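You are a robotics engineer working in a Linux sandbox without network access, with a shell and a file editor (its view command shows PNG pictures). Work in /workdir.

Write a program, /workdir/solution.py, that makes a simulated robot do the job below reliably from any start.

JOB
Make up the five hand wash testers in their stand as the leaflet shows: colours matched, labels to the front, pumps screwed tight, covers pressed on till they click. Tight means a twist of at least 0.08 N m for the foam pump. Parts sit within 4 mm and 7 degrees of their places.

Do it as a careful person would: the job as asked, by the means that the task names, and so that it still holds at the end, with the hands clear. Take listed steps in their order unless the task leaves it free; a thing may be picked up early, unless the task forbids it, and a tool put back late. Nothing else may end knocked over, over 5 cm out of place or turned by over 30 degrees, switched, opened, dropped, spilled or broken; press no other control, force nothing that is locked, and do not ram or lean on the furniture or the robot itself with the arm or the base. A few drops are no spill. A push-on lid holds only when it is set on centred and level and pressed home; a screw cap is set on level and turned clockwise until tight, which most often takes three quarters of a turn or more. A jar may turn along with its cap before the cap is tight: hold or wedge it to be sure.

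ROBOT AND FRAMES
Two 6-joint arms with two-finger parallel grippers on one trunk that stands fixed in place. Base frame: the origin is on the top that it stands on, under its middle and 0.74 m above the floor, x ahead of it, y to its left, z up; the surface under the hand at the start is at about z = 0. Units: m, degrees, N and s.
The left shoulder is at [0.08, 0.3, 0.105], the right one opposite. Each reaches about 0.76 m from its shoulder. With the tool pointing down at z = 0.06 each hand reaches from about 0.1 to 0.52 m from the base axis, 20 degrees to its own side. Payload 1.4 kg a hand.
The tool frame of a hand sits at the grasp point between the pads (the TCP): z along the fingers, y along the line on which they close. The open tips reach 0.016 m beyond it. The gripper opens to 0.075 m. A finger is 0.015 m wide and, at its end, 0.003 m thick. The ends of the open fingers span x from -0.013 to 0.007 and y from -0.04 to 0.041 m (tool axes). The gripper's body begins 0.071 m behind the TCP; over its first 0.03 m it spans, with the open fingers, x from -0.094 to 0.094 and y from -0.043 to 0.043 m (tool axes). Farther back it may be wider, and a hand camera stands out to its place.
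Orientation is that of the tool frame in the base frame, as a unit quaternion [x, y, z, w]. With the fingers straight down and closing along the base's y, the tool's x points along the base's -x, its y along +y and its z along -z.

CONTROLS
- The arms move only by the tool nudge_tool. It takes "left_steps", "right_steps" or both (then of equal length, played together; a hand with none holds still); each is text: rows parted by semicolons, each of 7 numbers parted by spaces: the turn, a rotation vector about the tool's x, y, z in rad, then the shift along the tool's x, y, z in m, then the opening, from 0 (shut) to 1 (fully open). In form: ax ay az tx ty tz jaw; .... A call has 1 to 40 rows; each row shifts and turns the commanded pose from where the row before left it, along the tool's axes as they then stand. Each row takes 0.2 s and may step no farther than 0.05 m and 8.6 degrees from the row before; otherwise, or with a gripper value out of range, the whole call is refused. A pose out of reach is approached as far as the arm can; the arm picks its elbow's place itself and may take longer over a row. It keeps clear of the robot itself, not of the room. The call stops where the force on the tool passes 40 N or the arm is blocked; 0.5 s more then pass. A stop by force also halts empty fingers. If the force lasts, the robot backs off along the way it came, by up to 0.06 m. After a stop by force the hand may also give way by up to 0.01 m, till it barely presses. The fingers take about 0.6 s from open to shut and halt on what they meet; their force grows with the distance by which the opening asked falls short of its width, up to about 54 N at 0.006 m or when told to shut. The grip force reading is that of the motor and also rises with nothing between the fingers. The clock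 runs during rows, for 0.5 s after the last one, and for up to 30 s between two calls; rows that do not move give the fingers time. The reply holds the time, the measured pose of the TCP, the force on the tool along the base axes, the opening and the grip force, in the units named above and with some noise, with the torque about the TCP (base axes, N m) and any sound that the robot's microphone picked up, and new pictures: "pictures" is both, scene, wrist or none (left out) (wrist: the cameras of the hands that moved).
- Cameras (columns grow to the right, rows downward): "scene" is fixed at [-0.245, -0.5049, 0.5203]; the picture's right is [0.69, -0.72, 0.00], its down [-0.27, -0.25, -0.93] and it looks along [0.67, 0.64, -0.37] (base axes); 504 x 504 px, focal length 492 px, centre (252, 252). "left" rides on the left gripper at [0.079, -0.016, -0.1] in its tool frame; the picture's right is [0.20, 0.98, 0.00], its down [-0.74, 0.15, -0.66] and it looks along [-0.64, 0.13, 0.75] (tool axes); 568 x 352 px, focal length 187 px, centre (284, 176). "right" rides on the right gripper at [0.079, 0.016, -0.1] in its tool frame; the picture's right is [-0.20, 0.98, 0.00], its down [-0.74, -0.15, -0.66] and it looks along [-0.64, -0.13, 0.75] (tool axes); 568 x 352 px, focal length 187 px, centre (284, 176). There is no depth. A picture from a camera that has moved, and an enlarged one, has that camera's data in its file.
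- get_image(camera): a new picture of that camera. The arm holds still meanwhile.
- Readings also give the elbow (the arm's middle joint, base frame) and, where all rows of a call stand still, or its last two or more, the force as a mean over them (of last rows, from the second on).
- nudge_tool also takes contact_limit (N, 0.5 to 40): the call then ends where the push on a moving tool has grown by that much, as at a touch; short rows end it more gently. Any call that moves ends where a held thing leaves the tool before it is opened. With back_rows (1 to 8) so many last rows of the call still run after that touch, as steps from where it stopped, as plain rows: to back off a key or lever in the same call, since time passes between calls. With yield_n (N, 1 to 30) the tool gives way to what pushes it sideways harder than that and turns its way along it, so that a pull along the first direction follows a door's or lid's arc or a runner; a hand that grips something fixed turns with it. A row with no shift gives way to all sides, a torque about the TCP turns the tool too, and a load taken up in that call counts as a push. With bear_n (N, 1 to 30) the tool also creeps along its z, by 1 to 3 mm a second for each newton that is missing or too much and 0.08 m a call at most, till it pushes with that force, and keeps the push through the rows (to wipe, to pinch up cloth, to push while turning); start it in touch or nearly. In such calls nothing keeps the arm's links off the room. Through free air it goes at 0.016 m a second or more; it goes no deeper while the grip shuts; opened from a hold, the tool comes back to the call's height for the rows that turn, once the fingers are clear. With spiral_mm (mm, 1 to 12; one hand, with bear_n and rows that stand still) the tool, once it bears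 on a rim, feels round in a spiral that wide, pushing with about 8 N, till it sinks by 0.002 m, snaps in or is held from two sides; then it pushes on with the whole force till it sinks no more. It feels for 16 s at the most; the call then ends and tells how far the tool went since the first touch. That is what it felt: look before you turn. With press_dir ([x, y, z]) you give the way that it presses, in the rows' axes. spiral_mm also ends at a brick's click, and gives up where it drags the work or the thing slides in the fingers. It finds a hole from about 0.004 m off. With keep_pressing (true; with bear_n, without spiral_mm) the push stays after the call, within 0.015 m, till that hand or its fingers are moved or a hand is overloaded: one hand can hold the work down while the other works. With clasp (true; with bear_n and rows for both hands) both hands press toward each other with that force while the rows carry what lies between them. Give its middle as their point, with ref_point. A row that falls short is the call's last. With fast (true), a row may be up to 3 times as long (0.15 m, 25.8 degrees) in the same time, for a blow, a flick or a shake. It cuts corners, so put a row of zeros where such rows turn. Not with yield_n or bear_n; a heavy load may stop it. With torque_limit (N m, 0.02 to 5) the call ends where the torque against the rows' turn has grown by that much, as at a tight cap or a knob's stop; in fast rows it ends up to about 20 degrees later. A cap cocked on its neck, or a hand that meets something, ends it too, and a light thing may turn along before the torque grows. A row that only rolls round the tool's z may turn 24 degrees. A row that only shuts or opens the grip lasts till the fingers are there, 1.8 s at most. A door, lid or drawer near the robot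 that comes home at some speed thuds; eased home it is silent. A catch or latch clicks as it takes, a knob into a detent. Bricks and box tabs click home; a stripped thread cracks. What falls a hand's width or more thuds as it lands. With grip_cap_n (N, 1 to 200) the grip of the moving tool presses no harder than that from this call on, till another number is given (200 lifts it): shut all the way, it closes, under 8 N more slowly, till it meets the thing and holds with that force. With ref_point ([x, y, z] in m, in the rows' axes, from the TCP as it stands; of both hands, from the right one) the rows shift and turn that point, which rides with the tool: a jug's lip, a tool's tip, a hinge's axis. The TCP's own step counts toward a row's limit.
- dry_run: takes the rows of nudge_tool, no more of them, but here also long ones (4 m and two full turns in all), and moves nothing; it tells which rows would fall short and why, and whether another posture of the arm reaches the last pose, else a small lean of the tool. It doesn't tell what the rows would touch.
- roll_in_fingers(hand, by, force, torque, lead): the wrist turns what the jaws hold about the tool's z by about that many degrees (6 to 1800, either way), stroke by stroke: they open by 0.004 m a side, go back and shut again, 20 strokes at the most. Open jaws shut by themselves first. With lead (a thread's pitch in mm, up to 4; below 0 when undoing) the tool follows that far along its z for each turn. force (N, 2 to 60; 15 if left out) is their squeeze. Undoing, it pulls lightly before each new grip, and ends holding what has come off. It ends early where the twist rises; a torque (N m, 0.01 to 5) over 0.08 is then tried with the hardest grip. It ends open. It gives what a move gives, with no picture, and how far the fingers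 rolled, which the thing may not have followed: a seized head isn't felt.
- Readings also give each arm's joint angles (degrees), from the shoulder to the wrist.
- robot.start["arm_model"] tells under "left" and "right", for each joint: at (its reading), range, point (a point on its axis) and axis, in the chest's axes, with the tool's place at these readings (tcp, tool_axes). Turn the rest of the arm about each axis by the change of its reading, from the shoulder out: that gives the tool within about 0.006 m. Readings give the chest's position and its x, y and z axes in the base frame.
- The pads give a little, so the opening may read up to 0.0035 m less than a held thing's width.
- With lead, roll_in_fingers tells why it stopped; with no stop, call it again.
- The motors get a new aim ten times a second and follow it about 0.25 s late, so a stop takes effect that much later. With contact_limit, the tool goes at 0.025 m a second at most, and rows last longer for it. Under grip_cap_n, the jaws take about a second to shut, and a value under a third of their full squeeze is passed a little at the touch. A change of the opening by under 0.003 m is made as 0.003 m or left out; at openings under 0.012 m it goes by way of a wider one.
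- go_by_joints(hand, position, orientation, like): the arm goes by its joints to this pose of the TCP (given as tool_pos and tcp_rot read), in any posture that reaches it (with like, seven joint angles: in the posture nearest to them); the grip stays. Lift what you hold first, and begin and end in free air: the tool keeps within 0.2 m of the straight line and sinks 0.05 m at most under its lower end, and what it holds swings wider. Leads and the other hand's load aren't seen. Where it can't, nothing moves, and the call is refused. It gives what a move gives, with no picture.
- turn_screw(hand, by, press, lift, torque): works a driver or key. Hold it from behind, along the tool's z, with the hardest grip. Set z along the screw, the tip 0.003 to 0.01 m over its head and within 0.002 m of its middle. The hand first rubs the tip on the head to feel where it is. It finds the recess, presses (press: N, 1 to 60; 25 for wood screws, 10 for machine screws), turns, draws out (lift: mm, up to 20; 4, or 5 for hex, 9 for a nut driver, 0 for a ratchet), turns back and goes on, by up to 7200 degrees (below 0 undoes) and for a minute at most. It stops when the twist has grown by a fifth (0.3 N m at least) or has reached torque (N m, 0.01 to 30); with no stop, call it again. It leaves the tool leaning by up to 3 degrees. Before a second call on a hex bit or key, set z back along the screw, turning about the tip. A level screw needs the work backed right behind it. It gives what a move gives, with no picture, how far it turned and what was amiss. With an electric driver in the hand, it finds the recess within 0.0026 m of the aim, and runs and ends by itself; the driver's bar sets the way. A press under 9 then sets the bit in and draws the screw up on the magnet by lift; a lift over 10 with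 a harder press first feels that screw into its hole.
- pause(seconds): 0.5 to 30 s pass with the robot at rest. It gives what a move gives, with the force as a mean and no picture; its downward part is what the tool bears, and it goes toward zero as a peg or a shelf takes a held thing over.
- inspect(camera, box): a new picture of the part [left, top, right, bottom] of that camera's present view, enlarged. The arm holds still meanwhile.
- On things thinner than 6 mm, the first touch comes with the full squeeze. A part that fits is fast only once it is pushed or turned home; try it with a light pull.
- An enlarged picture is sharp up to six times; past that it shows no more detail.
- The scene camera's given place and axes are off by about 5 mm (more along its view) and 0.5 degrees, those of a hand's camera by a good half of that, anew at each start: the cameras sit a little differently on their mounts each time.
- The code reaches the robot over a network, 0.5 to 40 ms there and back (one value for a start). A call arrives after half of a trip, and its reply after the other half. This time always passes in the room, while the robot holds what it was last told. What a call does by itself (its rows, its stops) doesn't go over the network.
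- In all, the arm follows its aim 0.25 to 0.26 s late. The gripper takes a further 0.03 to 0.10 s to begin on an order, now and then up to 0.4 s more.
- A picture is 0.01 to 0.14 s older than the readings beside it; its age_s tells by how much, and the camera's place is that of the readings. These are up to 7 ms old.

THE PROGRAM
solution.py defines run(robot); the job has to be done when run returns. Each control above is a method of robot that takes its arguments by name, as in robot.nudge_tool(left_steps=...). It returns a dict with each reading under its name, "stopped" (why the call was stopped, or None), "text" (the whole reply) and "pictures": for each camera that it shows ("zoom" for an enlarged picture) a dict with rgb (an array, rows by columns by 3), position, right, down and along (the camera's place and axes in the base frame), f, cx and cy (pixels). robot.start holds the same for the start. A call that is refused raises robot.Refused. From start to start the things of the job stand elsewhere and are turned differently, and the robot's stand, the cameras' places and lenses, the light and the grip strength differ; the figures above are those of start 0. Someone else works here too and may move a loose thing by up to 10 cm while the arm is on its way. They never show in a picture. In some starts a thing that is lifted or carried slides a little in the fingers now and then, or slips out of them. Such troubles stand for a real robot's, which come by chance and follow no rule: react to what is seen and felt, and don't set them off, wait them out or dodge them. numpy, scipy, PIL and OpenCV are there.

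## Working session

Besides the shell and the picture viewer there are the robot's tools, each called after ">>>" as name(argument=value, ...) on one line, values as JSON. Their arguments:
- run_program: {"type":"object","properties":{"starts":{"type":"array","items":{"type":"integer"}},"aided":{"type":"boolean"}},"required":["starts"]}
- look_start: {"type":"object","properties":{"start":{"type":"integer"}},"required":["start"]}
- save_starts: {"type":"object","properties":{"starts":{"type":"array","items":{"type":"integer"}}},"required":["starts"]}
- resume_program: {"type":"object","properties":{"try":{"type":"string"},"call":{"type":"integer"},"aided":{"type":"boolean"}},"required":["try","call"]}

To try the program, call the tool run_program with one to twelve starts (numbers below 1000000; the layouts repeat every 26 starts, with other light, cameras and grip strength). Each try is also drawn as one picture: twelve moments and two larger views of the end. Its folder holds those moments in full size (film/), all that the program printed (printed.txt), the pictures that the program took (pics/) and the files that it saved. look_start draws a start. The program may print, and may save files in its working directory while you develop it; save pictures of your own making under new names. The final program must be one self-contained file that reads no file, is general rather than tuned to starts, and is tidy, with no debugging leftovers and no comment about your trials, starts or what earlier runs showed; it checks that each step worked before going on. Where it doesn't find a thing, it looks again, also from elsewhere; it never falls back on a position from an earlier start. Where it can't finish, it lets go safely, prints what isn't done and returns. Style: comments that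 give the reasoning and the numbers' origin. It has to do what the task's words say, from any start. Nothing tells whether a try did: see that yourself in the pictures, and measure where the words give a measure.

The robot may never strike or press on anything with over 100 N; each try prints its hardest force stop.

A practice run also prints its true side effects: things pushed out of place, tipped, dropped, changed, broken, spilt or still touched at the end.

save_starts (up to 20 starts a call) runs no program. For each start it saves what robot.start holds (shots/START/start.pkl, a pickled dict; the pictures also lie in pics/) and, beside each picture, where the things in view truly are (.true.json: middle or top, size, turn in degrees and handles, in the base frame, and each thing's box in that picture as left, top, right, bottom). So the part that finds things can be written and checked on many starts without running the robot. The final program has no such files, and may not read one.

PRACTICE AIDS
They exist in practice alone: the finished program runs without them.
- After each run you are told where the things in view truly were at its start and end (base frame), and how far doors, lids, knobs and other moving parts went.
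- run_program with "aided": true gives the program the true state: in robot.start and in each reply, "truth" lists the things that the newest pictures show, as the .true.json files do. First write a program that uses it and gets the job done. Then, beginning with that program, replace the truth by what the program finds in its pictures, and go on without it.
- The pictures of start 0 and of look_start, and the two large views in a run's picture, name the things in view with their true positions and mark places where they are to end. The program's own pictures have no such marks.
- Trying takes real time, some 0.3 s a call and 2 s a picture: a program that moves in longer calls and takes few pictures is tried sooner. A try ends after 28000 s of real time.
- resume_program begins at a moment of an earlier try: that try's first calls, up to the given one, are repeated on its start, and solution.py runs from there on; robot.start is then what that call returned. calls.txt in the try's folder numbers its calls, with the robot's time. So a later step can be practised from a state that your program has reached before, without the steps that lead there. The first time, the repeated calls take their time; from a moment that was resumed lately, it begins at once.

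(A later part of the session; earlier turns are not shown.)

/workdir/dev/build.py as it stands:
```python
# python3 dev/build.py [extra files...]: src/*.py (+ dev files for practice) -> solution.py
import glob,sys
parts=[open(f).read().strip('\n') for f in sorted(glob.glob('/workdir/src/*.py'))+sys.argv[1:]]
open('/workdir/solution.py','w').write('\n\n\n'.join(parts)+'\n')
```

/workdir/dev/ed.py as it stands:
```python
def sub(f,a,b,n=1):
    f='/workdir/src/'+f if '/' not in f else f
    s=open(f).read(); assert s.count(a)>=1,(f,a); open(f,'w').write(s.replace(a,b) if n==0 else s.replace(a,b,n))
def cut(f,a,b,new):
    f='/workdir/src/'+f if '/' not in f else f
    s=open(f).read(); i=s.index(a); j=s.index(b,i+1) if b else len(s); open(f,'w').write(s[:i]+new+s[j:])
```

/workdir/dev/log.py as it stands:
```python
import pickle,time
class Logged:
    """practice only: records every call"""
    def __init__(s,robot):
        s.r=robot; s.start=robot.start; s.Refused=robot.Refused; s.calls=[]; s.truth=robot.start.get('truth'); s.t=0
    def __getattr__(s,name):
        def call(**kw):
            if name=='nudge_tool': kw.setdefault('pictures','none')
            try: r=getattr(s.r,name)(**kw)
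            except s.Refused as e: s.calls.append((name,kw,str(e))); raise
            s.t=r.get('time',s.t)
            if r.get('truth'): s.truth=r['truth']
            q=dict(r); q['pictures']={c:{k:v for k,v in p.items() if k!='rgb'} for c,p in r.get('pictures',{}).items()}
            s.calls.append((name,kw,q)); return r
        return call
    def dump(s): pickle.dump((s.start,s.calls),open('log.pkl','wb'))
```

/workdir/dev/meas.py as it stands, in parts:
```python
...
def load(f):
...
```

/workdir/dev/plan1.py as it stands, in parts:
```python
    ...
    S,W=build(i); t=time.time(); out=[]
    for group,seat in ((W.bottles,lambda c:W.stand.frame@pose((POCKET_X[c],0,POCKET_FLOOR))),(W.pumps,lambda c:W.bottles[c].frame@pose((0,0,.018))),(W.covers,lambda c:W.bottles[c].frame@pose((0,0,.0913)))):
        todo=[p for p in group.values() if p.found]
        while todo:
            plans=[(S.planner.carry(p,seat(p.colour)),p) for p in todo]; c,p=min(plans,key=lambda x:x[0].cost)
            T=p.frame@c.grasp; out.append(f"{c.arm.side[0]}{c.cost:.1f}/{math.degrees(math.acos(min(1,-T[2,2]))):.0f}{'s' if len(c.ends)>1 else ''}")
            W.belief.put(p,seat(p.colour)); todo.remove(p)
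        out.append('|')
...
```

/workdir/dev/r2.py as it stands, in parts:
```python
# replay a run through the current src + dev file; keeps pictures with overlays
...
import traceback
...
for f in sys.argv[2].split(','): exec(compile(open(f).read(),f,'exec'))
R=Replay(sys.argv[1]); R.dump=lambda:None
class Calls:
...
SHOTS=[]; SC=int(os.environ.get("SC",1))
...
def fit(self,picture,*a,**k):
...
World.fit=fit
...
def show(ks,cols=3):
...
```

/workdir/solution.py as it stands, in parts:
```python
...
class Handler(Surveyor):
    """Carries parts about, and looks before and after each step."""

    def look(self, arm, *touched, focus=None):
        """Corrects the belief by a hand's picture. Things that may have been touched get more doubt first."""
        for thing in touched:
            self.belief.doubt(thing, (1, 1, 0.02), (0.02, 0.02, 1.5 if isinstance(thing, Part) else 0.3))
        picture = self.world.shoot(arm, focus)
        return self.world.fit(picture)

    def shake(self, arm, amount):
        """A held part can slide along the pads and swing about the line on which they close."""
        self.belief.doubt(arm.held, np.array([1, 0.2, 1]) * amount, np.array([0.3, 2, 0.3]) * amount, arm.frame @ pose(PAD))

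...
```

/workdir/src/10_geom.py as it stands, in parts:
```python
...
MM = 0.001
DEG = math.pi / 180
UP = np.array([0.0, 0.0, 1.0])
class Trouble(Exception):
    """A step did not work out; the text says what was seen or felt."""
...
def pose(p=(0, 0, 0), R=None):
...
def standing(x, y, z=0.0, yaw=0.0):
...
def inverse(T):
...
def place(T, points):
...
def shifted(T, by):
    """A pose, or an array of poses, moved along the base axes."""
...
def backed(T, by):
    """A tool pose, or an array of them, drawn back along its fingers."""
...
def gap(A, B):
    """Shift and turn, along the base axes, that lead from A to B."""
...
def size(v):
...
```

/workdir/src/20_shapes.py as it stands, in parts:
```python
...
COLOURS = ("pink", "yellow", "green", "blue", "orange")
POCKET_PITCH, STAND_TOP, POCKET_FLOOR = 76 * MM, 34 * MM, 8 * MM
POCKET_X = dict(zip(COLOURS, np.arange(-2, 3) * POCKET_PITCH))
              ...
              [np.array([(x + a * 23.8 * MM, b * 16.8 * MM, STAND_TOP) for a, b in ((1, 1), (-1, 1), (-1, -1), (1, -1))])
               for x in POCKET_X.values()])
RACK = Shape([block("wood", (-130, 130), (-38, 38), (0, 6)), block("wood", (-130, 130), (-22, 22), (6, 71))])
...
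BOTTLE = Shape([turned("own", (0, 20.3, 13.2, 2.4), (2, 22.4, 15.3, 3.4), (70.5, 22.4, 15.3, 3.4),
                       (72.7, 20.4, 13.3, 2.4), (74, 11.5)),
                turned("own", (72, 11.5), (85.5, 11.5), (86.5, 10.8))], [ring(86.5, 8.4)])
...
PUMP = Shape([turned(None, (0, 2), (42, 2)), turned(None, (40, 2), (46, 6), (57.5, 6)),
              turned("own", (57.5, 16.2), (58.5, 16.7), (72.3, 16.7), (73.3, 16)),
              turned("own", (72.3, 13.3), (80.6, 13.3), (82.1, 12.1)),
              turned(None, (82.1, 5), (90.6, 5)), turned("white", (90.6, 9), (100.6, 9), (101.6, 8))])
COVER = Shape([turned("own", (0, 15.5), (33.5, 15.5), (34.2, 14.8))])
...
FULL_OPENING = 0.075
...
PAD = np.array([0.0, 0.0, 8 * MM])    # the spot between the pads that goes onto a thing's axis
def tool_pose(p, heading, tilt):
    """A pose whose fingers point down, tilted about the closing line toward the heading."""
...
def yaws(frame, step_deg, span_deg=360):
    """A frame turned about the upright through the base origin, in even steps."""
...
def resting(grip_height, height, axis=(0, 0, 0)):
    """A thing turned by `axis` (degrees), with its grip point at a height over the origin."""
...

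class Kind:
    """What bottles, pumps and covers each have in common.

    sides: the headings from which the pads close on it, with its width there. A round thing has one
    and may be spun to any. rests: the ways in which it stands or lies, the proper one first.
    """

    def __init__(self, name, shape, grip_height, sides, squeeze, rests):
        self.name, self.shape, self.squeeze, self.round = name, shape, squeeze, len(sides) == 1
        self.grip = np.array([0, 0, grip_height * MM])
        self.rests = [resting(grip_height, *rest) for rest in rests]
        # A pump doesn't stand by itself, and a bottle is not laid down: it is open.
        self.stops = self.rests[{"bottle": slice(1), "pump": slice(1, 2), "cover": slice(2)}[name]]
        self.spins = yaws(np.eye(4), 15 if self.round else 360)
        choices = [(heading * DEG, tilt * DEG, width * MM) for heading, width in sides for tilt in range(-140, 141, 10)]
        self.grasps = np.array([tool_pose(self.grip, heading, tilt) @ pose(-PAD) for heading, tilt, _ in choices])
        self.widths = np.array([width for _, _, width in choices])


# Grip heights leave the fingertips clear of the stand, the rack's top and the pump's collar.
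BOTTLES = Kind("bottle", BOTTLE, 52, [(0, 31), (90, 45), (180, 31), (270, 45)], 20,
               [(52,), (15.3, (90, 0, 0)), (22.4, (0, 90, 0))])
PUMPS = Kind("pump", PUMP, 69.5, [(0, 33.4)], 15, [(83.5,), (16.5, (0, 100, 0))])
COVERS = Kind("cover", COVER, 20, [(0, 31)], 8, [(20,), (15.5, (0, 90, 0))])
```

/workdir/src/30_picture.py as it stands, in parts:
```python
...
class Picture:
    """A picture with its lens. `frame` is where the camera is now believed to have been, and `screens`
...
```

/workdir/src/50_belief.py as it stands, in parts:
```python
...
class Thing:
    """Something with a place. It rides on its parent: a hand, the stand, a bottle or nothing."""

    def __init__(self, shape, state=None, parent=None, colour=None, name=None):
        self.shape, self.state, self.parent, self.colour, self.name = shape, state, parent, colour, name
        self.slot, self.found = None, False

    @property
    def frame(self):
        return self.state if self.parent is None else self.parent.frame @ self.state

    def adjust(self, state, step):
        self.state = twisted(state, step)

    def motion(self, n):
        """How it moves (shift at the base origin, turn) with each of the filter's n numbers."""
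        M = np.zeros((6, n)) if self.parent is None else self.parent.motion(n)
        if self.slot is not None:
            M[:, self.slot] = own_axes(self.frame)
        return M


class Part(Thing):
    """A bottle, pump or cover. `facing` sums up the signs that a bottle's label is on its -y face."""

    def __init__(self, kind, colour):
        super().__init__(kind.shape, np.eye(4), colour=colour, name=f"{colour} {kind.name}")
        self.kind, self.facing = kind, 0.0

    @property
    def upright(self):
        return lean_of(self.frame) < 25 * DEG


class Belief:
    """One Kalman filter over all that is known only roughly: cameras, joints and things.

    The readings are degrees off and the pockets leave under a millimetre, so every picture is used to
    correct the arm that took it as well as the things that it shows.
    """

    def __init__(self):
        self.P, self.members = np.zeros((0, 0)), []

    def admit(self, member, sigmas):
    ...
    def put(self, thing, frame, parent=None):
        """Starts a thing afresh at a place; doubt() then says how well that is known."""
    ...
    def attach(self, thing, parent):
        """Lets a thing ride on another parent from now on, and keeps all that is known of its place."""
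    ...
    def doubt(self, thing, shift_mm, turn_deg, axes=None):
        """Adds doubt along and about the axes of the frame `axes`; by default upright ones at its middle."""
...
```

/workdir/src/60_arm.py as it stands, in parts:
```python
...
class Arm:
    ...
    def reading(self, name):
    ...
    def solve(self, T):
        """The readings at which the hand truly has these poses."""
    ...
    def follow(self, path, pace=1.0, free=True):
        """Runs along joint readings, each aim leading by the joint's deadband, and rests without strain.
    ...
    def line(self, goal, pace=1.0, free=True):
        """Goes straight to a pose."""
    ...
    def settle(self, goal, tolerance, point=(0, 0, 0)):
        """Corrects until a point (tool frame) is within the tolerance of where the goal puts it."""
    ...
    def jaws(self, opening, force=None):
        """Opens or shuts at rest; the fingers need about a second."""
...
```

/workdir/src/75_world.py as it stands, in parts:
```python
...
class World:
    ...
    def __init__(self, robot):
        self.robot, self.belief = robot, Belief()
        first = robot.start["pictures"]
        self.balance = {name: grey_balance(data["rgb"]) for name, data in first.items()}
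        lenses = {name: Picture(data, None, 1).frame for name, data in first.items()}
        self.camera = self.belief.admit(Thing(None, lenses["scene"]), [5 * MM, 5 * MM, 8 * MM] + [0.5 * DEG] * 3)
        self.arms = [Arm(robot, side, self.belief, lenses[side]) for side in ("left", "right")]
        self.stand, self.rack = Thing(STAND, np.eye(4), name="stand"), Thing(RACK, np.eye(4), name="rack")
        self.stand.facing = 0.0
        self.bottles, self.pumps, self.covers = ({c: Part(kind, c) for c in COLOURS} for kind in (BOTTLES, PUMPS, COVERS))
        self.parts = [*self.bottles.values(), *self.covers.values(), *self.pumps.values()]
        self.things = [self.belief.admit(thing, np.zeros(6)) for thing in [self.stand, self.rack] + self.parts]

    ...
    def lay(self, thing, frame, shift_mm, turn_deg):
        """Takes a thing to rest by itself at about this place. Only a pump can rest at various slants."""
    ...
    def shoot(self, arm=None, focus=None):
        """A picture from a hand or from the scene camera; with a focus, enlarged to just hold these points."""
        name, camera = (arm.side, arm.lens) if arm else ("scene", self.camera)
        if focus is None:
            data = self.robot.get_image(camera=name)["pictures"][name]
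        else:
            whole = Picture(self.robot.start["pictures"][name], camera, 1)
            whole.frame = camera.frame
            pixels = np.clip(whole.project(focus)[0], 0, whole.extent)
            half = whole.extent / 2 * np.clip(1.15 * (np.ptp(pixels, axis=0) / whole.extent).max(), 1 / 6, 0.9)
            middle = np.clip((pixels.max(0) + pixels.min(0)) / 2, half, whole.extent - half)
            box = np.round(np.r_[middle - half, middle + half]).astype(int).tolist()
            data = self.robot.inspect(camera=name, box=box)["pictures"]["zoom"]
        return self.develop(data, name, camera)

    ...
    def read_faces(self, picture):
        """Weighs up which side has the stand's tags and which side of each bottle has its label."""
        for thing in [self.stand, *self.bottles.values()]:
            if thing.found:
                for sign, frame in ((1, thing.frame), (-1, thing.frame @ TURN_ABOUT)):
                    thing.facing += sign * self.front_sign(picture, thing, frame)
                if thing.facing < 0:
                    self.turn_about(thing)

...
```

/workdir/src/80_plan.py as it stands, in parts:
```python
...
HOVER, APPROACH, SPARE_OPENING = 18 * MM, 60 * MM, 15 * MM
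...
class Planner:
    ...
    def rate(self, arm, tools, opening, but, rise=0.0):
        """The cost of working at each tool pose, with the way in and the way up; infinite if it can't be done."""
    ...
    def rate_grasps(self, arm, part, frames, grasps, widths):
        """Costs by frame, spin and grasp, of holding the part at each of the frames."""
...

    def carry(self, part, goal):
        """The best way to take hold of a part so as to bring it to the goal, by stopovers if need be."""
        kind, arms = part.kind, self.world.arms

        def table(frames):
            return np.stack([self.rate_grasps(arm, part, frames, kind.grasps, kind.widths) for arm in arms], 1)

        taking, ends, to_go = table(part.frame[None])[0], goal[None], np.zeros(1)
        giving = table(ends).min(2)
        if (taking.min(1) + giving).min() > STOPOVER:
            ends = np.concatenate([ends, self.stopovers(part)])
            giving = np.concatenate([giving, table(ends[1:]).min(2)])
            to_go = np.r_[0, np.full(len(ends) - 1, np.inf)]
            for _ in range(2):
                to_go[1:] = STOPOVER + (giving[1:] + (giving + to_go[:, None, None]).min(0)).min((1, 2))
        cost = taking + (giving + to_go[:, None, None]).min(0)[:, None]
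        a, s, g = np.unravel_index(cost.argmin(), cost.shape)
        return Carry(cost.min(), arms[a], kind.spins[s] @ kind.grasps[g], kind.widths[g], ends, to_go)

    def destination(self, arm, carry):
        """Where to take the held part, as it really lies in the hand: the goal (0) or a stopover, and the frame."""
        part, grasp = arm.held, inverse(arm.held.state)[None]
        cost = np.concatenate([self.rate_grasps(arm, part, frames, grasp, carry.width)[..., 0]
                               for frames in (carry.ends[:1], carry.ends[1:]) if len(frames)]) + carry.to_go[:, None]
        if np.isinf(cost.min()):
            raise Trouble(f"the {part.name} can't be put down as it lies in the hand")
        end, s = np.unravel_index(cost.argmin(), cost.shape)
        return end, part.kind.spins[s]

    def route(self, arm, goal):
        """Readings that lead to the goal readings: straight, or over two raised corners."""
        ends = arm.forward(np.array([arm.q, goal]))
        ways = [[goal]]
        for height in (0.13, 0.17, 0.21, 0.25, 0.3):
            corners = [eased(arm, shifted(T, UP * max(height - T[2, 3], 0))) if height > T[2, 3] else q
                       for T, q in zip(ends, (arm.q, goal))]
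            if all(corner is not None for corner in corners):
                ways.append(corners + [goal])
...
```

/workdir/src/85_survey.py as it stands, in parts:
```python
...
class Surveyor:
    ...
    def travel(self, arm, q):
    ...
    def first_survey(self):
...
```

View /workdir/dev/m.png

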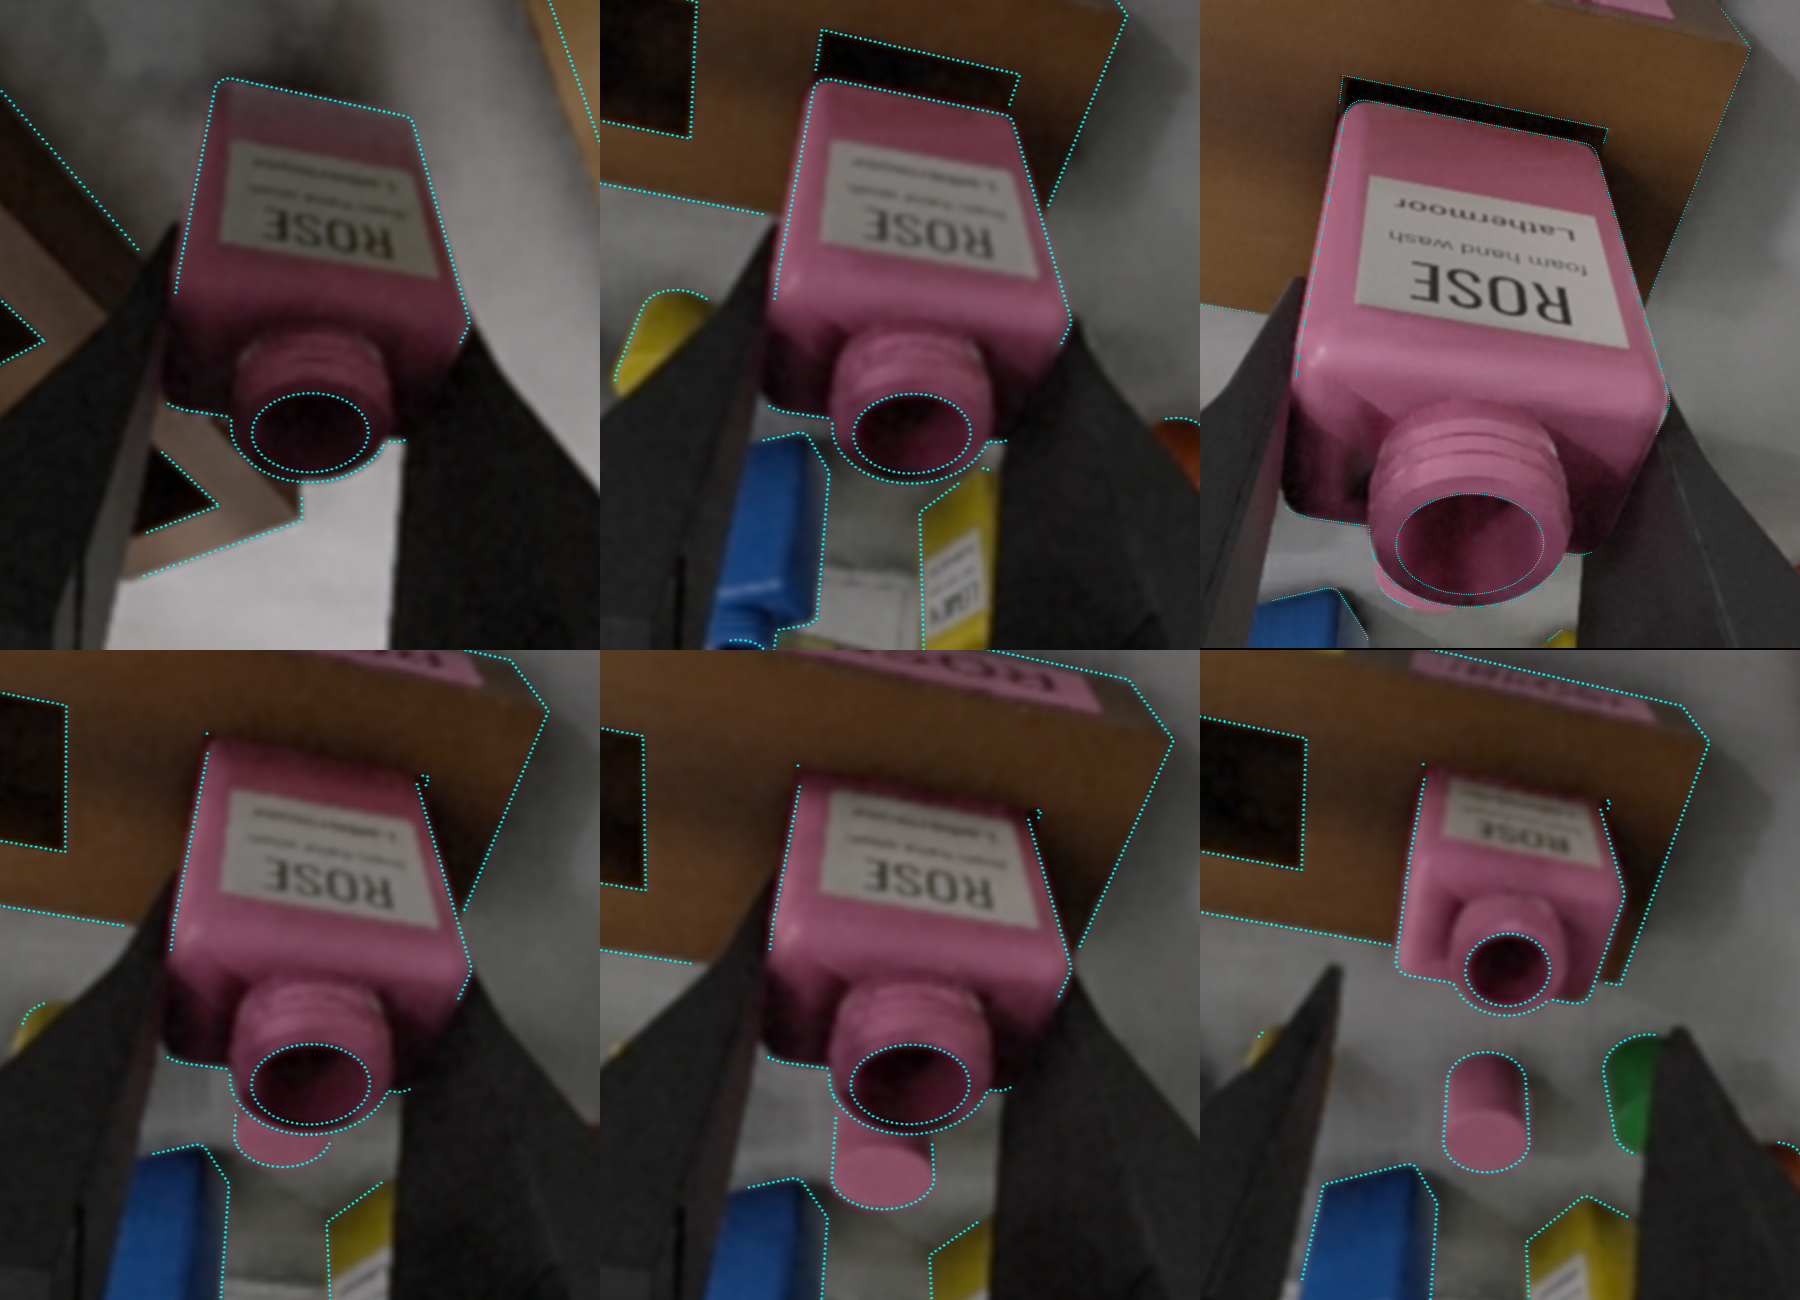

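```bash
cd /workdir
python3 - <<'E'
import sys; sys.path.insert(0,'/workdir/dev')
from ed import *
cut('50_belief.py','class Part(Thing)','    @property\n    def upright','''class Part(Thing):
    """A bottle, pump or cover, which is to end at `seat` in the frame of `base`.

    `facing` sums up the signs that a bottle's label is on its -y face.
    """

    def __init__(self, kind, colour, base):
        super().__init__(kind.shape, np.eye(4), colour=colour, name=f"{colour} {kind.name}")
        self.kind, self.base, self.facing = kind, base, 0.0
        self.seat = pose((POCKET_X[colour] * (kind is BOTTLES), 0, kind.seat))
        self.fast, self.setbacks = False, 0

    @property
    def goal(self):
        return self.base.frame @ self.seat

    @property
    def placed(self):
        """Whether it is on its base, a bottle with its label to the front."""
        return self.found and self.parent is self.base and (self.kind.round or self.state[0, 0] > 0.9)

''')
sub('75_world.py','''        self.bottles, self.pumps, self.covers = ({c: Part(kind, c) for c in COLOURS} for kind in (BOTTLES, PUMPS, COVERS))
        self.parts = [*self.bottles.values(), *self.covers.values(), *self.pumps.values()]
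''','''        self.bottles = [Part(BOTTLES, colour, self.stand) for colour in COLOURS]
        self.pumps = [Part(PUMPS, bottle.colour, bottle) for bottle in self.bottles]
        self.covers = [Part(COVERS, pump.colour, pump) for pump in self.pumps]
        self.parts = self.bottles + self.covers + self.pumps
''')
sub('75_world.py','[self.stand, *self.bottles.values()]','[self.stand] + self.bottles')
sub('75_world.py','self.pumps.values()','self.pumps')
sub('75_world.py','''        lenses = {name: Picture(data, None, 1).frame for name, data in first.items()}
''','''        self.whole = {name: Picture(data, None, 1) for name, data in first.items()}
        lenses = {name: picture.frame for name, picture in self.whole.items()}
''')
sub('75_world.py','whole = Picture(self.robot.start["pictures"][name], camera, 1)','whole = self.whole[name]')
cut('20_shapes.py','class Kind:',None,'''class Kind:
    """What bottles, pumps and covers each have in common (mm, degrees, N).

    grip: the height on it at which the pads close. sides: the headings from which they do, with its width
    there; a round thing has one and may be spun to any. rests: the ways in which it stands or lies, the
    proper one first. stops: those of them in which it may be put down. seat: its final height over its
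    base's foot. gates: the heights over the seat, just above tight fits, at which it is lined up anew.
    """

    def __init__(self, name, shape, grip, sides, squeeze, rests, stops, seat, gates):
        self.name, self.shape, self.squeeze, self.round = name, shape, squeeze, len(sides) == 1
        self.grip, self.seat, self.gates = UP * grip * MM, seat * MM, np.multiply(gates, MM)
        self.rests = [resting(grip, *rest) for rest in rests]
        self.stops = [self.rests[k] for k in stops]
        self.spins = yaws(np.eye(4), 15 if self.round else 360)
        choices = [(heading * DEG, tilt * DEG, width * MM) for heading, width in sides for tilt in range(-140, 141, 10)]
        self.grasps = np.array([backed(tool_pose(self.grip, heading, tilt), PAD[2]) for heading, tilt, _ in choices])
        self.widths = np.array([width for _, _, width in choices])


# Grip heights leave the fingertips clear of the stand, the rack's top and the pump's collar.
BOTTLES = Kind("bottle", BOTTLE, grip=52, sides=[(0, 31.7), (90, 45.6), (180, 31.7), (270, 45.6)], squeeze=20,
               rests=[(52,), (15.3, (90, 0, 0)), (22.4, (0, 90, 0))], stops=[0], seat=8, gates=[29])
PUMPS = Kind("pump", PUMP, grip=69.5, sides=[(0, 33.4)], squeeze=15,
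             rests=[(83.5,), (16.5, (0, 100, 0))], stops=[1], seat=17, gates=[74, 16])
COVERS = Kind("cover", COVER, grip=20, sides=[(0, 31)], squeeze=8,
              rests=[(20,), (15.5, (0, 90, 0))], stops=[0, 1], seat=73.3, gates=[32, 12])
''')
sub('20_shapes.py','POCKET_PITCH, STAND_TOP, POCKET_FLOOR = 76 * MM, 34 * MM, 8 * MM','POCKET_PITCH, STAND_TOP = 76 * MM, 34 * MM')
sub('80_plan.py','def carry(self, part, goal):','def carry(self, part):')
sub('80_plan.py','so as to bring it to the goal','so as to bring it to its goal')
sub('80_plan.py','goal[None], np.zeros(1)','part.goal[None], np.zeros(1)')
cut('80_plan.py','    def destination(','    def route(','''    def destination(self, arm, carry):
        """Where to take the held part as it really lies in the hand: whether to its goal, and the frame there."""
        part, grasp = arm.held, inverse(arm.held.state)[None]
        ends = np.concatenate([part.goal[None], carry.ends[1:]])
        cost = np.concatenate([self.rate_grasps(arm, part, frames, grasp, carry.width)[..., 0]
                               for frames in (ends[:1], ends[1:]) if len(frames)]) + carry.to_go[:, None]
        if np.isinf(cost.min()):
            raise Trouble(f"the {part.name} can't be put down as it lies in the hand")
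        end, s = np.unravel_index(cost.argmin(), cost.shape)
        return end == 0, ends[end] @ part.kind.spins[s]

''')
sub('/workdir/dev/plan1.py','.values()','',0)
cut('/workdir/dev/plan1.py','    for group,seat','        while todo','    for group in (W.bottles,W.pumps,W.covers):\n        todo=[p for p in group if p.found]\n')
sub('/workdir/dev/plan1.py','p,seat(p.colour)),p)','p),p)'); sub('/workdir/dev/plan1.py','put(p,seat(p.colour))','put(p,p.goal,p.base)')
E
cat > src/90_handle.py <<'E'
# ---------------------------------------------------------------- taking and putting

class Handler(Surveyor):
    """Carries parts about, and looks before and after each step."""

    def look(self, arm, *touched, focus=None):
        """Corrects the belief by a hand's picture. Things that may have been touched get more doubt first."""
        for thing in touched:
            if thing.parent is None:
                self.belief.doubt(thing, (1, 1, 0.02), (0.02, 0.02, 1.5 if isinstance(thing, Part) else 0.3))
        picture = self.world.shoot(arm, focus)
        return self.world.fit(picture)

    def shake(self, arm, amount):
        """A held part can slide along the pads and swing about the line on which they close."""
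        self.belief.doubt(arm.held, np.array([1, 0.2, 1]) * amount, np.array([0.3, 2, 0.3]) * amount, arm.frame @ pose(PAD))

    def take(self, part, carry):
        arm, planned = carry.arm, part.frame
        arm.opening = min(carry.width + SPARE_OPENING, FULL_OPENING)
        self.travel(arm, arm.solve(backed(planned @ carry.grasp, APPROACH)))
        for distance in (APPROACH / 3, 0):
            self.look(arm, part)
            change = gap(planned @ carry.grasp, part.frame @ carry.grasp)
            if not part.found or size(change[:3]) > 6 * MM or size(change[3:]) > 8 * DEG:
                raise Trouble(f"the {part.name} is not as it was")
            arm.line(backed(part.frame @ carry.grasp, distance), 0.5)
        self.look(arm)
        arm.settle(part.frame @ carry.grasp, 1.5 * MM, PAD)
        rise = self.planner.rise(part, part.frame)
        arm.jaws(0, part.kind.squeeze)
        self.belief.attach(part, arm)
        arm.held = part
        self.belief.doubt(part, (0.7, 1.5, 0.3), (1, 1, 3), arm.frame @ pose(PAD))
        arm.line(shifted(arm.frame, UP * rise), 0.4, free=False)
        self.look(arm)

    def hold_at(self, arm, frame, height):
        """The hand's pose that has the held part at a height over the frame."""
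        return shifted(frame @ inverse(arm.held.state), UP * height)

    def line_up(self, arm, spin, height, tolerance):
        """Brings the held part to a height over its seat, and makes sure of that by close looks."""
        part = arm.held
        for _ in range(6):
            arm.line(self.hold_at(arm, part.goal @ spin, height), 0.4)
            self.look(arm, focus=np.vstack([place(T, part.shape.corners) for T in (part.frame, part.goal)]))
            miss = gap(part.frame, part.goal @ spin)
            if size(miss[:2]) + 0.02 * size(miss[3:]) < tolerance:
                break

    def let_go(self, arm, parent):
        part, arm.held = arm.held, None
        self.belief.attach(part, parent)
        arm.jaws(min(arm.width + SPARE_OPENING, FULL_OPENING))
        arm.line(backed(arm.frame, APPROACH), 0.5, free=False)

    def move(self, part, carry):
        """Takes a part to its seat, or to a stopover on the way there."""
        arm = carry.arm
        self.take(part, carry)
        home, frame = self.planner.destination(arm, carry)
        spin = inverse(part.goal) @ frame
        self.travel(arm, arm.solve(self.hold_at(arm, frame, self.planner.rise(part, frame))))
        self.shake(arm, 1)
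        self.look(arm, self.world.stand)
        if home:
            self.insert(arm, spin)
        else:
            arm.line(self.hold_at(arm, frame, 0), 0.3, free=False)
            self.let_go(arm, None)
            self.world.lay(part, frame, 3, 4)
            self.look(arm)

    def insert(self, arm, spin):
        part = arm.held
        for height in part.kind.gates:
            self.line_up(arm, spin, height, 0.8 * MM)
        arm.line(self.hold_at(arm, part.goal @ spin, 0), 0.2, free=False)
        self.let_go(arm, part.base)
        self.belief.put(part, part.goal @ spin, part.base)
        self.belief.doubt(part, (0.6, 0.6, 0.2), (0.3, 0.3, 1))
        self.look(arm, self.world.stand)
E
cat >> dev/log.py <<'E'
    def checkpoint(s,S):
        G={id(v):k for k,v in globals().items() if isinstance(v,(type,Shape,Kind,Thing))}
        class P(pickle.Pickler):
            def persistent_id(_,o): return 'robot' if o is s else G.get(id(o))
        with open(f'ck{len(s.calls)+s.base}.pkl','wb') as f: P(f).dump(S)
    base=0
    def resume(s,path):
        s.base=int(path.split('/ck')[-1][:-4]); return load_checkpoint(path,s)
def load_checkpoint(path,robot):
    class U(pickle.Unpickler):
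        def persistent_load(_,k): return robot if k=='robot' else globals()[k]
    return U(open(path,'rb')).load()
def mm(v,k=MM): return np.round(np.array(v,float)/k,1).tolist()
def mmdeg(g): return ' '.join(f'{v/MM:.1f}' for v in g[:3])+' / '+' '.join(f'{v/DEG:.1f}' for v in g[3:])
E
sed -i 's/R.dump=lambda:None/R.dump=R.checkpoint=lambda *a:None; R.resume=lambda p:load_checkpoint(p,R)/' dev/r2.py
cat > dev/x5.py <<'E'
def run(robot):
    robot=Logged(robot)
    try:
        S=Handler(robot); S.first_survey(); W=S.world; P=S.planner
        for _ in range(12):
            todo=[p for p in W.bottles if not p.placed]
            if not todo: break
            c,p=min(((P.carry(p),p) for p in todo),key=lambda x:x[0].cost)
            try: S.move(p,c); print(p.name,c.arm.side,robot.t,len(robot.calls),mmdeg(gap(p.goal,p.frame)))
            except Trouble as e:
                print(e)
                if c.arm.held: break
        robot.checkpoint(S)
    finally: robot.dump()
E
python3 dev/build.py dev/log.py dev/x5.py
```

```text
(no output)
```

>>> run_program(starts=[15], aided=true)

```text
start 15: the program ran to its end; ended at 241 s after 145 calls; force stops 0; side effects: none; picture: runs/017_start15/film.png
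truly, at the start (base frame, m): tester stand middle [0.223, 0.166, 0.017], turned -92.0 degrees; tester bottle middle [0.311, 0.064, 0.044], turned 136.0 degrees; tester bottle middle [0.416, 0.389, 0.044], turned -28.0 degrees; tester bottle middle [0.352, 0.15, 0.044], turned -6.0 degrees; tester bottle middle [0.406, 0.295, 0.044], turned 118.0 degrees; tester bottle middle [0.172, 0.417, 0.044], turned 89.0 degrees; foam pump middle [0.406, 0.036, 0.065], turned -91.0 degrees; pump cover middle [0.335, 0.332, 0.017], turned 85.0 degrees; foam pump middle [0.383, -0.178, 0.018], turned -155.0 degrees; pump cover middle [0.335, 0.258, 0.017], turned -37.0 degrees; foam pump middle [0.407, 0.086, 0.065], turned 9.0 degrees; pump cover middle [0.317, 0.39, 0.017], turned 82.0 degrees; foam pump middle [0.405, -0.014, 0.065], turned 59.0 degrees; pump cover middle [0.347, 0.203, 0.017], turned 96.0 degrees; foam pump middle [0.404, -0.064, 0.065], turned 109.0 degrees; pump cover middle [0.361, 0.459, 0.017], turned -173.0 degrees
truly, at the end (base frame, m): tester stand middle [0.223, 0.166, 0.017], turned -92.0 degrees; tester bottle middle [0.226, 0.318, 0.052], turned -92.0 degrees; tester bottle middle [0.224, 0.242, 0.052], turned -92.0 degrees; tester bottle middle [0.223, 0.167, 0.052], turned -93.0 degrees; tester bottle middle [0.22, 0.091, 0.052], turned -92.0 degrees; tester bottle middle [0.218, 0.015, 0.052], turned -91.0 degrees; foam pump middle [0.406, 0.036, 0.065], turned -91.0 degrees; foam pump middle [0.383, -0.178, 0.018], turned -155.0 degrees; foam pump middle [0.407, 0.086, 0.065], turned 9.0 degrees; foam pump middle [0.405, -0.014, 0.065], turned 59.0 degrees; foam pump middle [0.404, -0.064, 0.065], turned 109.0 degrees; pump holder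 middle [0.405, -0.014, 0.036], turned -1.0 degrees; figure nine tile middle [0.308, -0.291, 0.032], turned -91.0 degrees; figure four tile middle [0.31, -0.235, 0.032], turned -91.0 degrees; figure seven tile middle [0.307, -0.347, 0.032], turned -91.0 degrees; figure five tile middle [0.306, -0.403, 0.032], turned -91.0 degrees
pink bottle left 103.3 45 0.0 -0.3 0.0 / -0.1 0.1 0.3
green bottle left 133.6 68 0.3 0.1 0.1 / -0.1 0.1 -0.0
yellow bottle left 163.7 92 -0.0 0.1 0.1 / -0.1 0.1 0.0
blue bottle left 204.3 120 0.3 -0.1 0.0 / -0.1 -0.0 -0.8
orange bottle left 240.6 145 -0.2 -0.1 0.0 / -0.1 -0.1 0.4
```

```bash
cd /workdir && cat > dev/x6.py <<'E'
def tr(robot,part):
    nm={'bottle':'tester bottle','pump':'foam pump','cover':'pump cover'}[part.kind.name]
    c=place(part.frame,part.shape.middle); T=[t for t in robot.truth if t['name']==nm]
    if not T: return None
    t=min(T,key=lambda t:size(np.array(t['centre'])-c)); return {k:v for k,v in t.items() if k not in('box','size','name')}
def run(robot):
    robot=Logged(robot)
    try:
        S=robot.resume('/workdir/runs/017_start15/ck145.pkl'); W=S.world; P=S.planner
        c,p=min(((P.carry(p),p) for p in W.pumps if p.upright),key=lambda x:x[0].cost); arm=c.arm
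        S.take(p,c); print(p.name,arm.side,arm.width,tr(robot,p))
        home,frame=P.destination(arm,c); spin=inverse(p.goal)@frame
        S.travel(arm,arm.solve(S.hold_at(arm,frame,P.rise(p,frame)))); S.shake(arm,1); S.look(arm,W.stand)
        for h in p.kind.gates: S.line_up(arm,spin,h,0.8*MM); print('gate',mmdeg(gap(p.goal@spin,p.frame)),tr(robot,p))
        for h in (8,4,0):
            arm.line(S.hold_at(arm,p.goal@spin,h*MM),0.2,free=False); S.look(arm); print('h',h,mmdeg(gap(p.goal@spin,p.frame)),arm.reading('contact_force'),tr(robot,p))
        S.let_go(arm,p.base); S.belief.doubt(p,(1,1,3),(2,2,0)); S.look(arm,W.stand); S.look(arm,focus=place(p.frame,p.shape.corners)); print('rest',mmdeg(gap(p.goal@spin,p.frame)),tr(robot,p))
        robot.checkpoint(S)
        g=p.kind.grasps[14]
        axis=lambda: pose(place(p.base.frame,(0,0,p.state[2,3])))
        for a in S.arms: print(a.side,np.round(P.rate(a,axis()@p.kind.spins@g,.048,[p]),1).tolist())
        k=int(np.argmin(P.rate(arm,axis()@p.kind.spins@g,.048,[p])))
        q=arm.solve(axis()@p.kind.spins@g); k=int(np.nanargmin(np.abs(q[:,5]))); print('k',k)
        tool=lambda h: axis()@standing(0,0,0,(k*15+h)*DEG)@g
        arm.opening=.046; S.travel(arm,arm.solve(backed(tool(45),.05))); S.look(arm); arm.line(tool(45),.5); S.look(arm); arm.settle(tool(45),1*MM,PAD)
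        for F in (5,5,5,5,5,5,8,12,18,26,40):
            arm.jaws(0,F); w=arm.width; gf=arm.reading('grip_force')
            arm.follow(arm.solve(np.array([tool(h) for h in range(40,-46,-5)])),1,free=False); txt=arm.reply['text']
            tq=arm.reading('ft_torque'); arm.jaws(.044); S.belief.doubt(p,(0,0,1),(0,0,0)); S.look(arm,W.stand)
            print('F',F,w,gf,tq,mmdeg(gap(p.goal@spin,p.frame)),tr(robot,p),[l for l in txt.split('\n') if 'sound' in l or 'hear' in l])
            arm.follow(arm.solve(np.array([tool(h) for h in range(-40,46,5)])),1)
        print(txt)
    finally: robot.dump()
E
python3 dev/build.py dev/log.py dev/x6.py
```

```text
(no output)
```

>>> resume_program(try="017_start15", call=145, aided=true)

```text
start 15: the program ran to its end; ended at 420 s after 95 calls; force stops 0; side effects: none; picture: runs/018_start15/film.png
truly, at the start (base frame, m): tester stand middle [0.223, 0.166, 0.017], turned -92.0 degrees; tester bottle middle [0.311, 0.064, 0.044], turned 136.0 degrees; tester bottle middle [0.416, 0.389, 0.044], turned -28.0 degrees; tester bottle middle [0.352, 0.15, 0.044], turned -6.0 degrees; tester bottle middle [0.406, 0.295, 0.044], turned 118.0 degrees; tester bottle middle [0.172, 0.417, 0.044], turned 89.0 degrees; foam pump middle [0.406, 0.036, 0.065], turned -91.0 degrees; pump cover middle [0.335, 0.332, 0.017], turned 85.0 degrees; foam pump middle [0.383, -0.178, 0.018], turned -155.0 degrees; pump cover middle [0.335, 0.258, 0.017], turned -37.0 degrees; foam pump middle [0.407, 0.086, 0.065], turned 9.0 degrees; pump cover middle [0.317, 0.39, 0.017], turned 82.0 degrees; foam pump middle [0.405, -0.014, 0.065], turned 59.0 degrees; pump cover middle [0.347, 0.203, 0.017], turned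 96.0 degrees; foam pump middle [0.404, -0.064, 0.065], turned 109.0 degrees; pump cover middle [0.361, 0.459, 0.017], turned -173.0 degrees
truly, at the end (base frame, m): tester stand middle [0.223, 0.166, 0.017], turned -92.0 degrees; tester bottle middle [0.226, 0.318, 0.052], turned -92.0 degrees; tester bottle middle [0.224, 0.242, 0.052], turned -92.0 degrees; tester bottle middle [0.223, 0.167, 0.052], turned -93.0 degrees; tester bottle middle [0.221, 0.09, 0.052], turned -94.0 degrees; tester bottle middle [0.218, 0.015, 0.052], turned -91.0 degrees; foam pump middle [0.406, 0.036, 0.065], turned -91.0 degrees; pump cover middle [0.335, 0.332, 0.017], turned 85.0 degrees; foam pump middle [0.383, -0.178, 0.018], turned -155.0 degrees; foam pump middle [0.407, 0.086, 0.065], turned 9.0 degrees; pump cover middle [0.317, 0.39, 0.017], turned 82.0 degrees; foam pump middle [0.221, 0.09, 0.075], turned 21.0 degrees; foam pump middle [0.403, -0.064, 0.065], turned 109.0 degrees; pump cover middle [0.361, 0.459, 0.017], turned -173.0 degrees; pump holder middle [0.404, -0.014, 0.036], turned -1.0 degrees; figure nine tile middle [0.308, -0.291, 0.032], turned -91.0 degrees
inf, inf, inf, inf, inf, inf]
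k 20
F 5 0.0325 7.5 [0.0, 0.0, -0.02] 3.4 -0.3 9.4 / 4.2 -3.0 1.0 {'centre': [0.221, 0.091, 0.081], 'yaw': -67.0, 'tilt': 0, 'foot_top_z': [0.03, 0.132]} []
F 5 0.0321 8.7 [0.01, 0.04, 0.0] 3.5 -0.4 9.4 / 4.1 -3.1 0.8 {'centre': [0.221, 0.09, 0.08], 'yaw': -157.0, 'tilt': 0, 'foot_top_z': [0.029, 0.131]} []
F 5 0.0328 3.6 [-0.07, 0.05, -0.01] 3.6 -0.4 9.4 / 4.1 -3.1 0.7 {'centre': [0.221, 0.09, 0.079], 'yaw': 114.0, 'tilt': 0, 'foot_top_z': [0.028, 0.13]} []
F 5 0.0321 8.6 [0.01, -0.02, 0.0] 3.7 -0.3 9.2 / 4.1 -3.2 0.9 {'centre': [0.221, 0.09, 0.078], 'yaw': 24.0, 'tilt': 0, 'foot_top_z': [0.027, 0.129]} []
F 5 0.0325 8.4 [0.0, 0.0, 0.0] 3.7 -0.4 9.1 / 4.1 -3.2 0.9 {'centre': [0.221, 0.09, 0.078], 'yaw': -66.0, 'tilt': 0, 'foot_top_z': [0.027, 0.129]} []
F 5 0.0323 4.7 [0.02, 0.0, -0.04] 3.7 -0.4 9.1 / 4.1 -3.2 0.9 {'centre': [0.221, 0.091, 0.077], 'yaw': -156.0, 'tilt': 0, 'foot_top_z': [0.026, 0.128]} []
F 8 0.0323 6.1 [0.0, -0.06, 0.0] 3.7 -0.3 8.9 / 4.2 -3.2 0.8 {'centre': [0.221, 0.091, 0.076], 'yaw': 115.0, 'tilt': 0, 'foot_top_z': [0.025, 0.127]} []
F 12 0.0319 13.5 [-0.03, -0.03, 0.13] 3.6 -0.2 8.7 / 4.2 -3.1 0.8 {'centre': [0.221, 0.09, 0.076], 'yaw': 30.0, 'tilt': 0, 'foot_top_z': [0.025, 0.127]} []
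F 18 0.0317 14.8 [0.04, 0.0, 0.19] 3.6 -0.2 8.7 / 4.2 -3.1 0.7 {'centre': [0.221, 0.09, 0.075], 'yaw': 21.0, 'tilt': 0, 'foot_top_z': [0.024, 0.126]} []
F 26 0.0317 23.4 [-0.05, 0.01, 0.27] 3.6 -0.1 8.3 / 4.3 -3.1 0.7 {'centre': [0.221, 0.09, 0.075], 'yaw': 21.0, 'tilt': 0, 'foot_top_z': [0.024, 0.126]} []
F 40 0.0315 35.2 [-0.02, 0.04, 0.54] 3.7 -0.1 8.3 / 4.3 -3.1 0.6 {'centre': [0.221, 0.09, 0.075], 'yaw': 21.0, 'tilt': 0, 'foot_top_z': [0.024, 0.126]} []
time: 414.6
left_tool_pos: [0.209, 0.081, 0.1119]
left_tcp_rot: [0.773, 0.633, -0.032, 0.025]
left_contact_force: [-0.6, -0.3, 0.1]
left_ft_torque: [-0.02, 0.04, 0.54]
left_width: 0.0315
left_grip_force: 36.2
left_joint angles: [60.0, 2.3, 0.0, 104.6, 69.7, 86.8, -41.4]
left_elbow: [0.075, 0.273, 0.3691]
right_tool_pos: [0.2172, -0.2944, 0.2976]
right_tcp_rot: [0.019, 0.931, 0.026, 0.363]
right_contact_force: [0.2, 0.4, 0.4]
right_ft_torque: [-0.01, 0.03, -0.01]
right_width: 0.075
right_grip_force: 0.0
right_joint angles: [-2.0, -37.2, 0.0, 92.5, 82.3, 86.6, 1.7]
right_elbow: [-0.0801, -0.295, 0.3152]
left joints allow a turn about the tool's z of: [70.0, -170.0]
chest position: [-0.0001, -0.0002, 0.105]
chest axes: [[1.0, 0.0, 0.0], [0.0, 1.0, 0.0], [0.0, 0.0, 1.0]]
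```

```bash
cd /workdir && head -12 runs/018_start15/printed.txt | cut -c1-260; ls runs/018_start15 | head; sed -i 's/R.resume=lambda p:load_checkpoint(p,R)/R.resume=lambda p:load_checkpoint(p,R)/' dev/r2.py; ls runs/018_start15/pics | head -30 | tr '\n' ' '; python3 dev/r2.py runs/018_start15 dev/x6.py "
ks=[k for k,_ in SHOTS]; print(ks); show(ks[2:14])" 2>&1 | tail -1
```

```text
blue pump left 0.0325 {'centre': [0.404, -0.015, 0.141], 'yaw': 59.0, 'tilt': 0, 'foot_top_z': [0.09, 0.192]}
gate -0.3 -0.6 74.8 / -0.3 -0.1 0.0 {'centre': [0.219, 0.091, 0.152], 'yaw': 23.0, 'tilt': 1, 'foot_top_z': [0.1, 0.203]}
gate -0.2 -0.2 16.3 / -0.1 -0.1 0.2 {'centre': [0.22, 0.09, 0.092], 'yaw': 23.0, 'tilt': 1, 'foot_top_z': [0.041, 0.144]}
h 8 0.6 -2.3 11.0 / -0.3 -0.1 0.1 [0.3, 1.8, 0.8] {'centre': [0.221, 0.09, 0.088], 'yaw': 23.0, 'tilt': 2, 'foot_top_z': [0.036, 0.139]}
h 4 2.3 -3.9 9.5 / -0.9 -0.7 0.4 [-0.3, 0.0, 3.3] {'centre': [0.222, 0.091, 0.087], 'yaw': 24.0, 'tilt': 6, 'foot_top_z': [0.034, 0.14]}
h 0 2.4 -5.7 8.7 / -1.5 -0.7 0.6 [-0.3, -0.3, 5.2] {'centre': [0.222, 0.09, 0.086], 'yaw': 23.0, 'tilt': 8, 'foot_top_z': [0.033, 0.14]}
rest 3.4 -1.1 9.9 / 3.1 -3.1 0.6 {'centre': [0.221, 0.09, 0.086], 'yaw': 21.0, 'tilt': 9, 'foot_top_z': [0.032, 0.14]}
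left [0.4, 0.4, 0.4, 0.4, 0.5, inf, inf, inf, inf, inf, inf, inf, inf, 0.5, 0.4, 0.4, 0.4, 0.4, 0.5, 0.5, 0.5, 0.5, 0.5, 0.5]
right [inf, inf, inf, inf, inf, inf, inf, inf, inf, inf, inf, inf, inf, inf, inf, inf, inf, inf, inf, inf, inf, inf, inf, inf]
k 20
F 5 0.0325 7.5 [0.0, 0.0, -0.02] 3.4 -0.3 9.4 / 4.2 -3.0 1.0 {'centre': [0.221, 0.091, 0.081], 'yaw': -67.0, 'tilt': 0, 'foot_top_z': [0.03, 0.132]} []
F 5 0.0321 8.7 [0.01, 0.04, 0.0] 3.5 -0.4 9.4 / 4.1 -3.1 0.8 {'centre': [0.221, 0.09, 0.08], 'yaw': -157.0, 'tilt': 0, 'foot_top_z': [0.029, 0.131]} []
calls.txt
ck180.pkl
film
film.png
log.pkl
pics
printed.txt
solution.py
172_left.json 172_left.png 174_left.json 174_left.png 176_left.json 176_left.png 178_left.json 178_left.png 182_left.json 182_left.png 184_left.json 184_left.png 186_zoom.json 186_zoom.png 188_zoom.json 188_zoom.png 190_zoom.json 190_zoom.png 192_zoom.json 192_zoom.png 194_zoom.json 194_zoom.png 196_zoom.json 196_zoom.png 199_zoom.json 199_zoom.png 201_left.json 201_left.png 203_left.json 203_left.png [2, 4, 6, 27]
```

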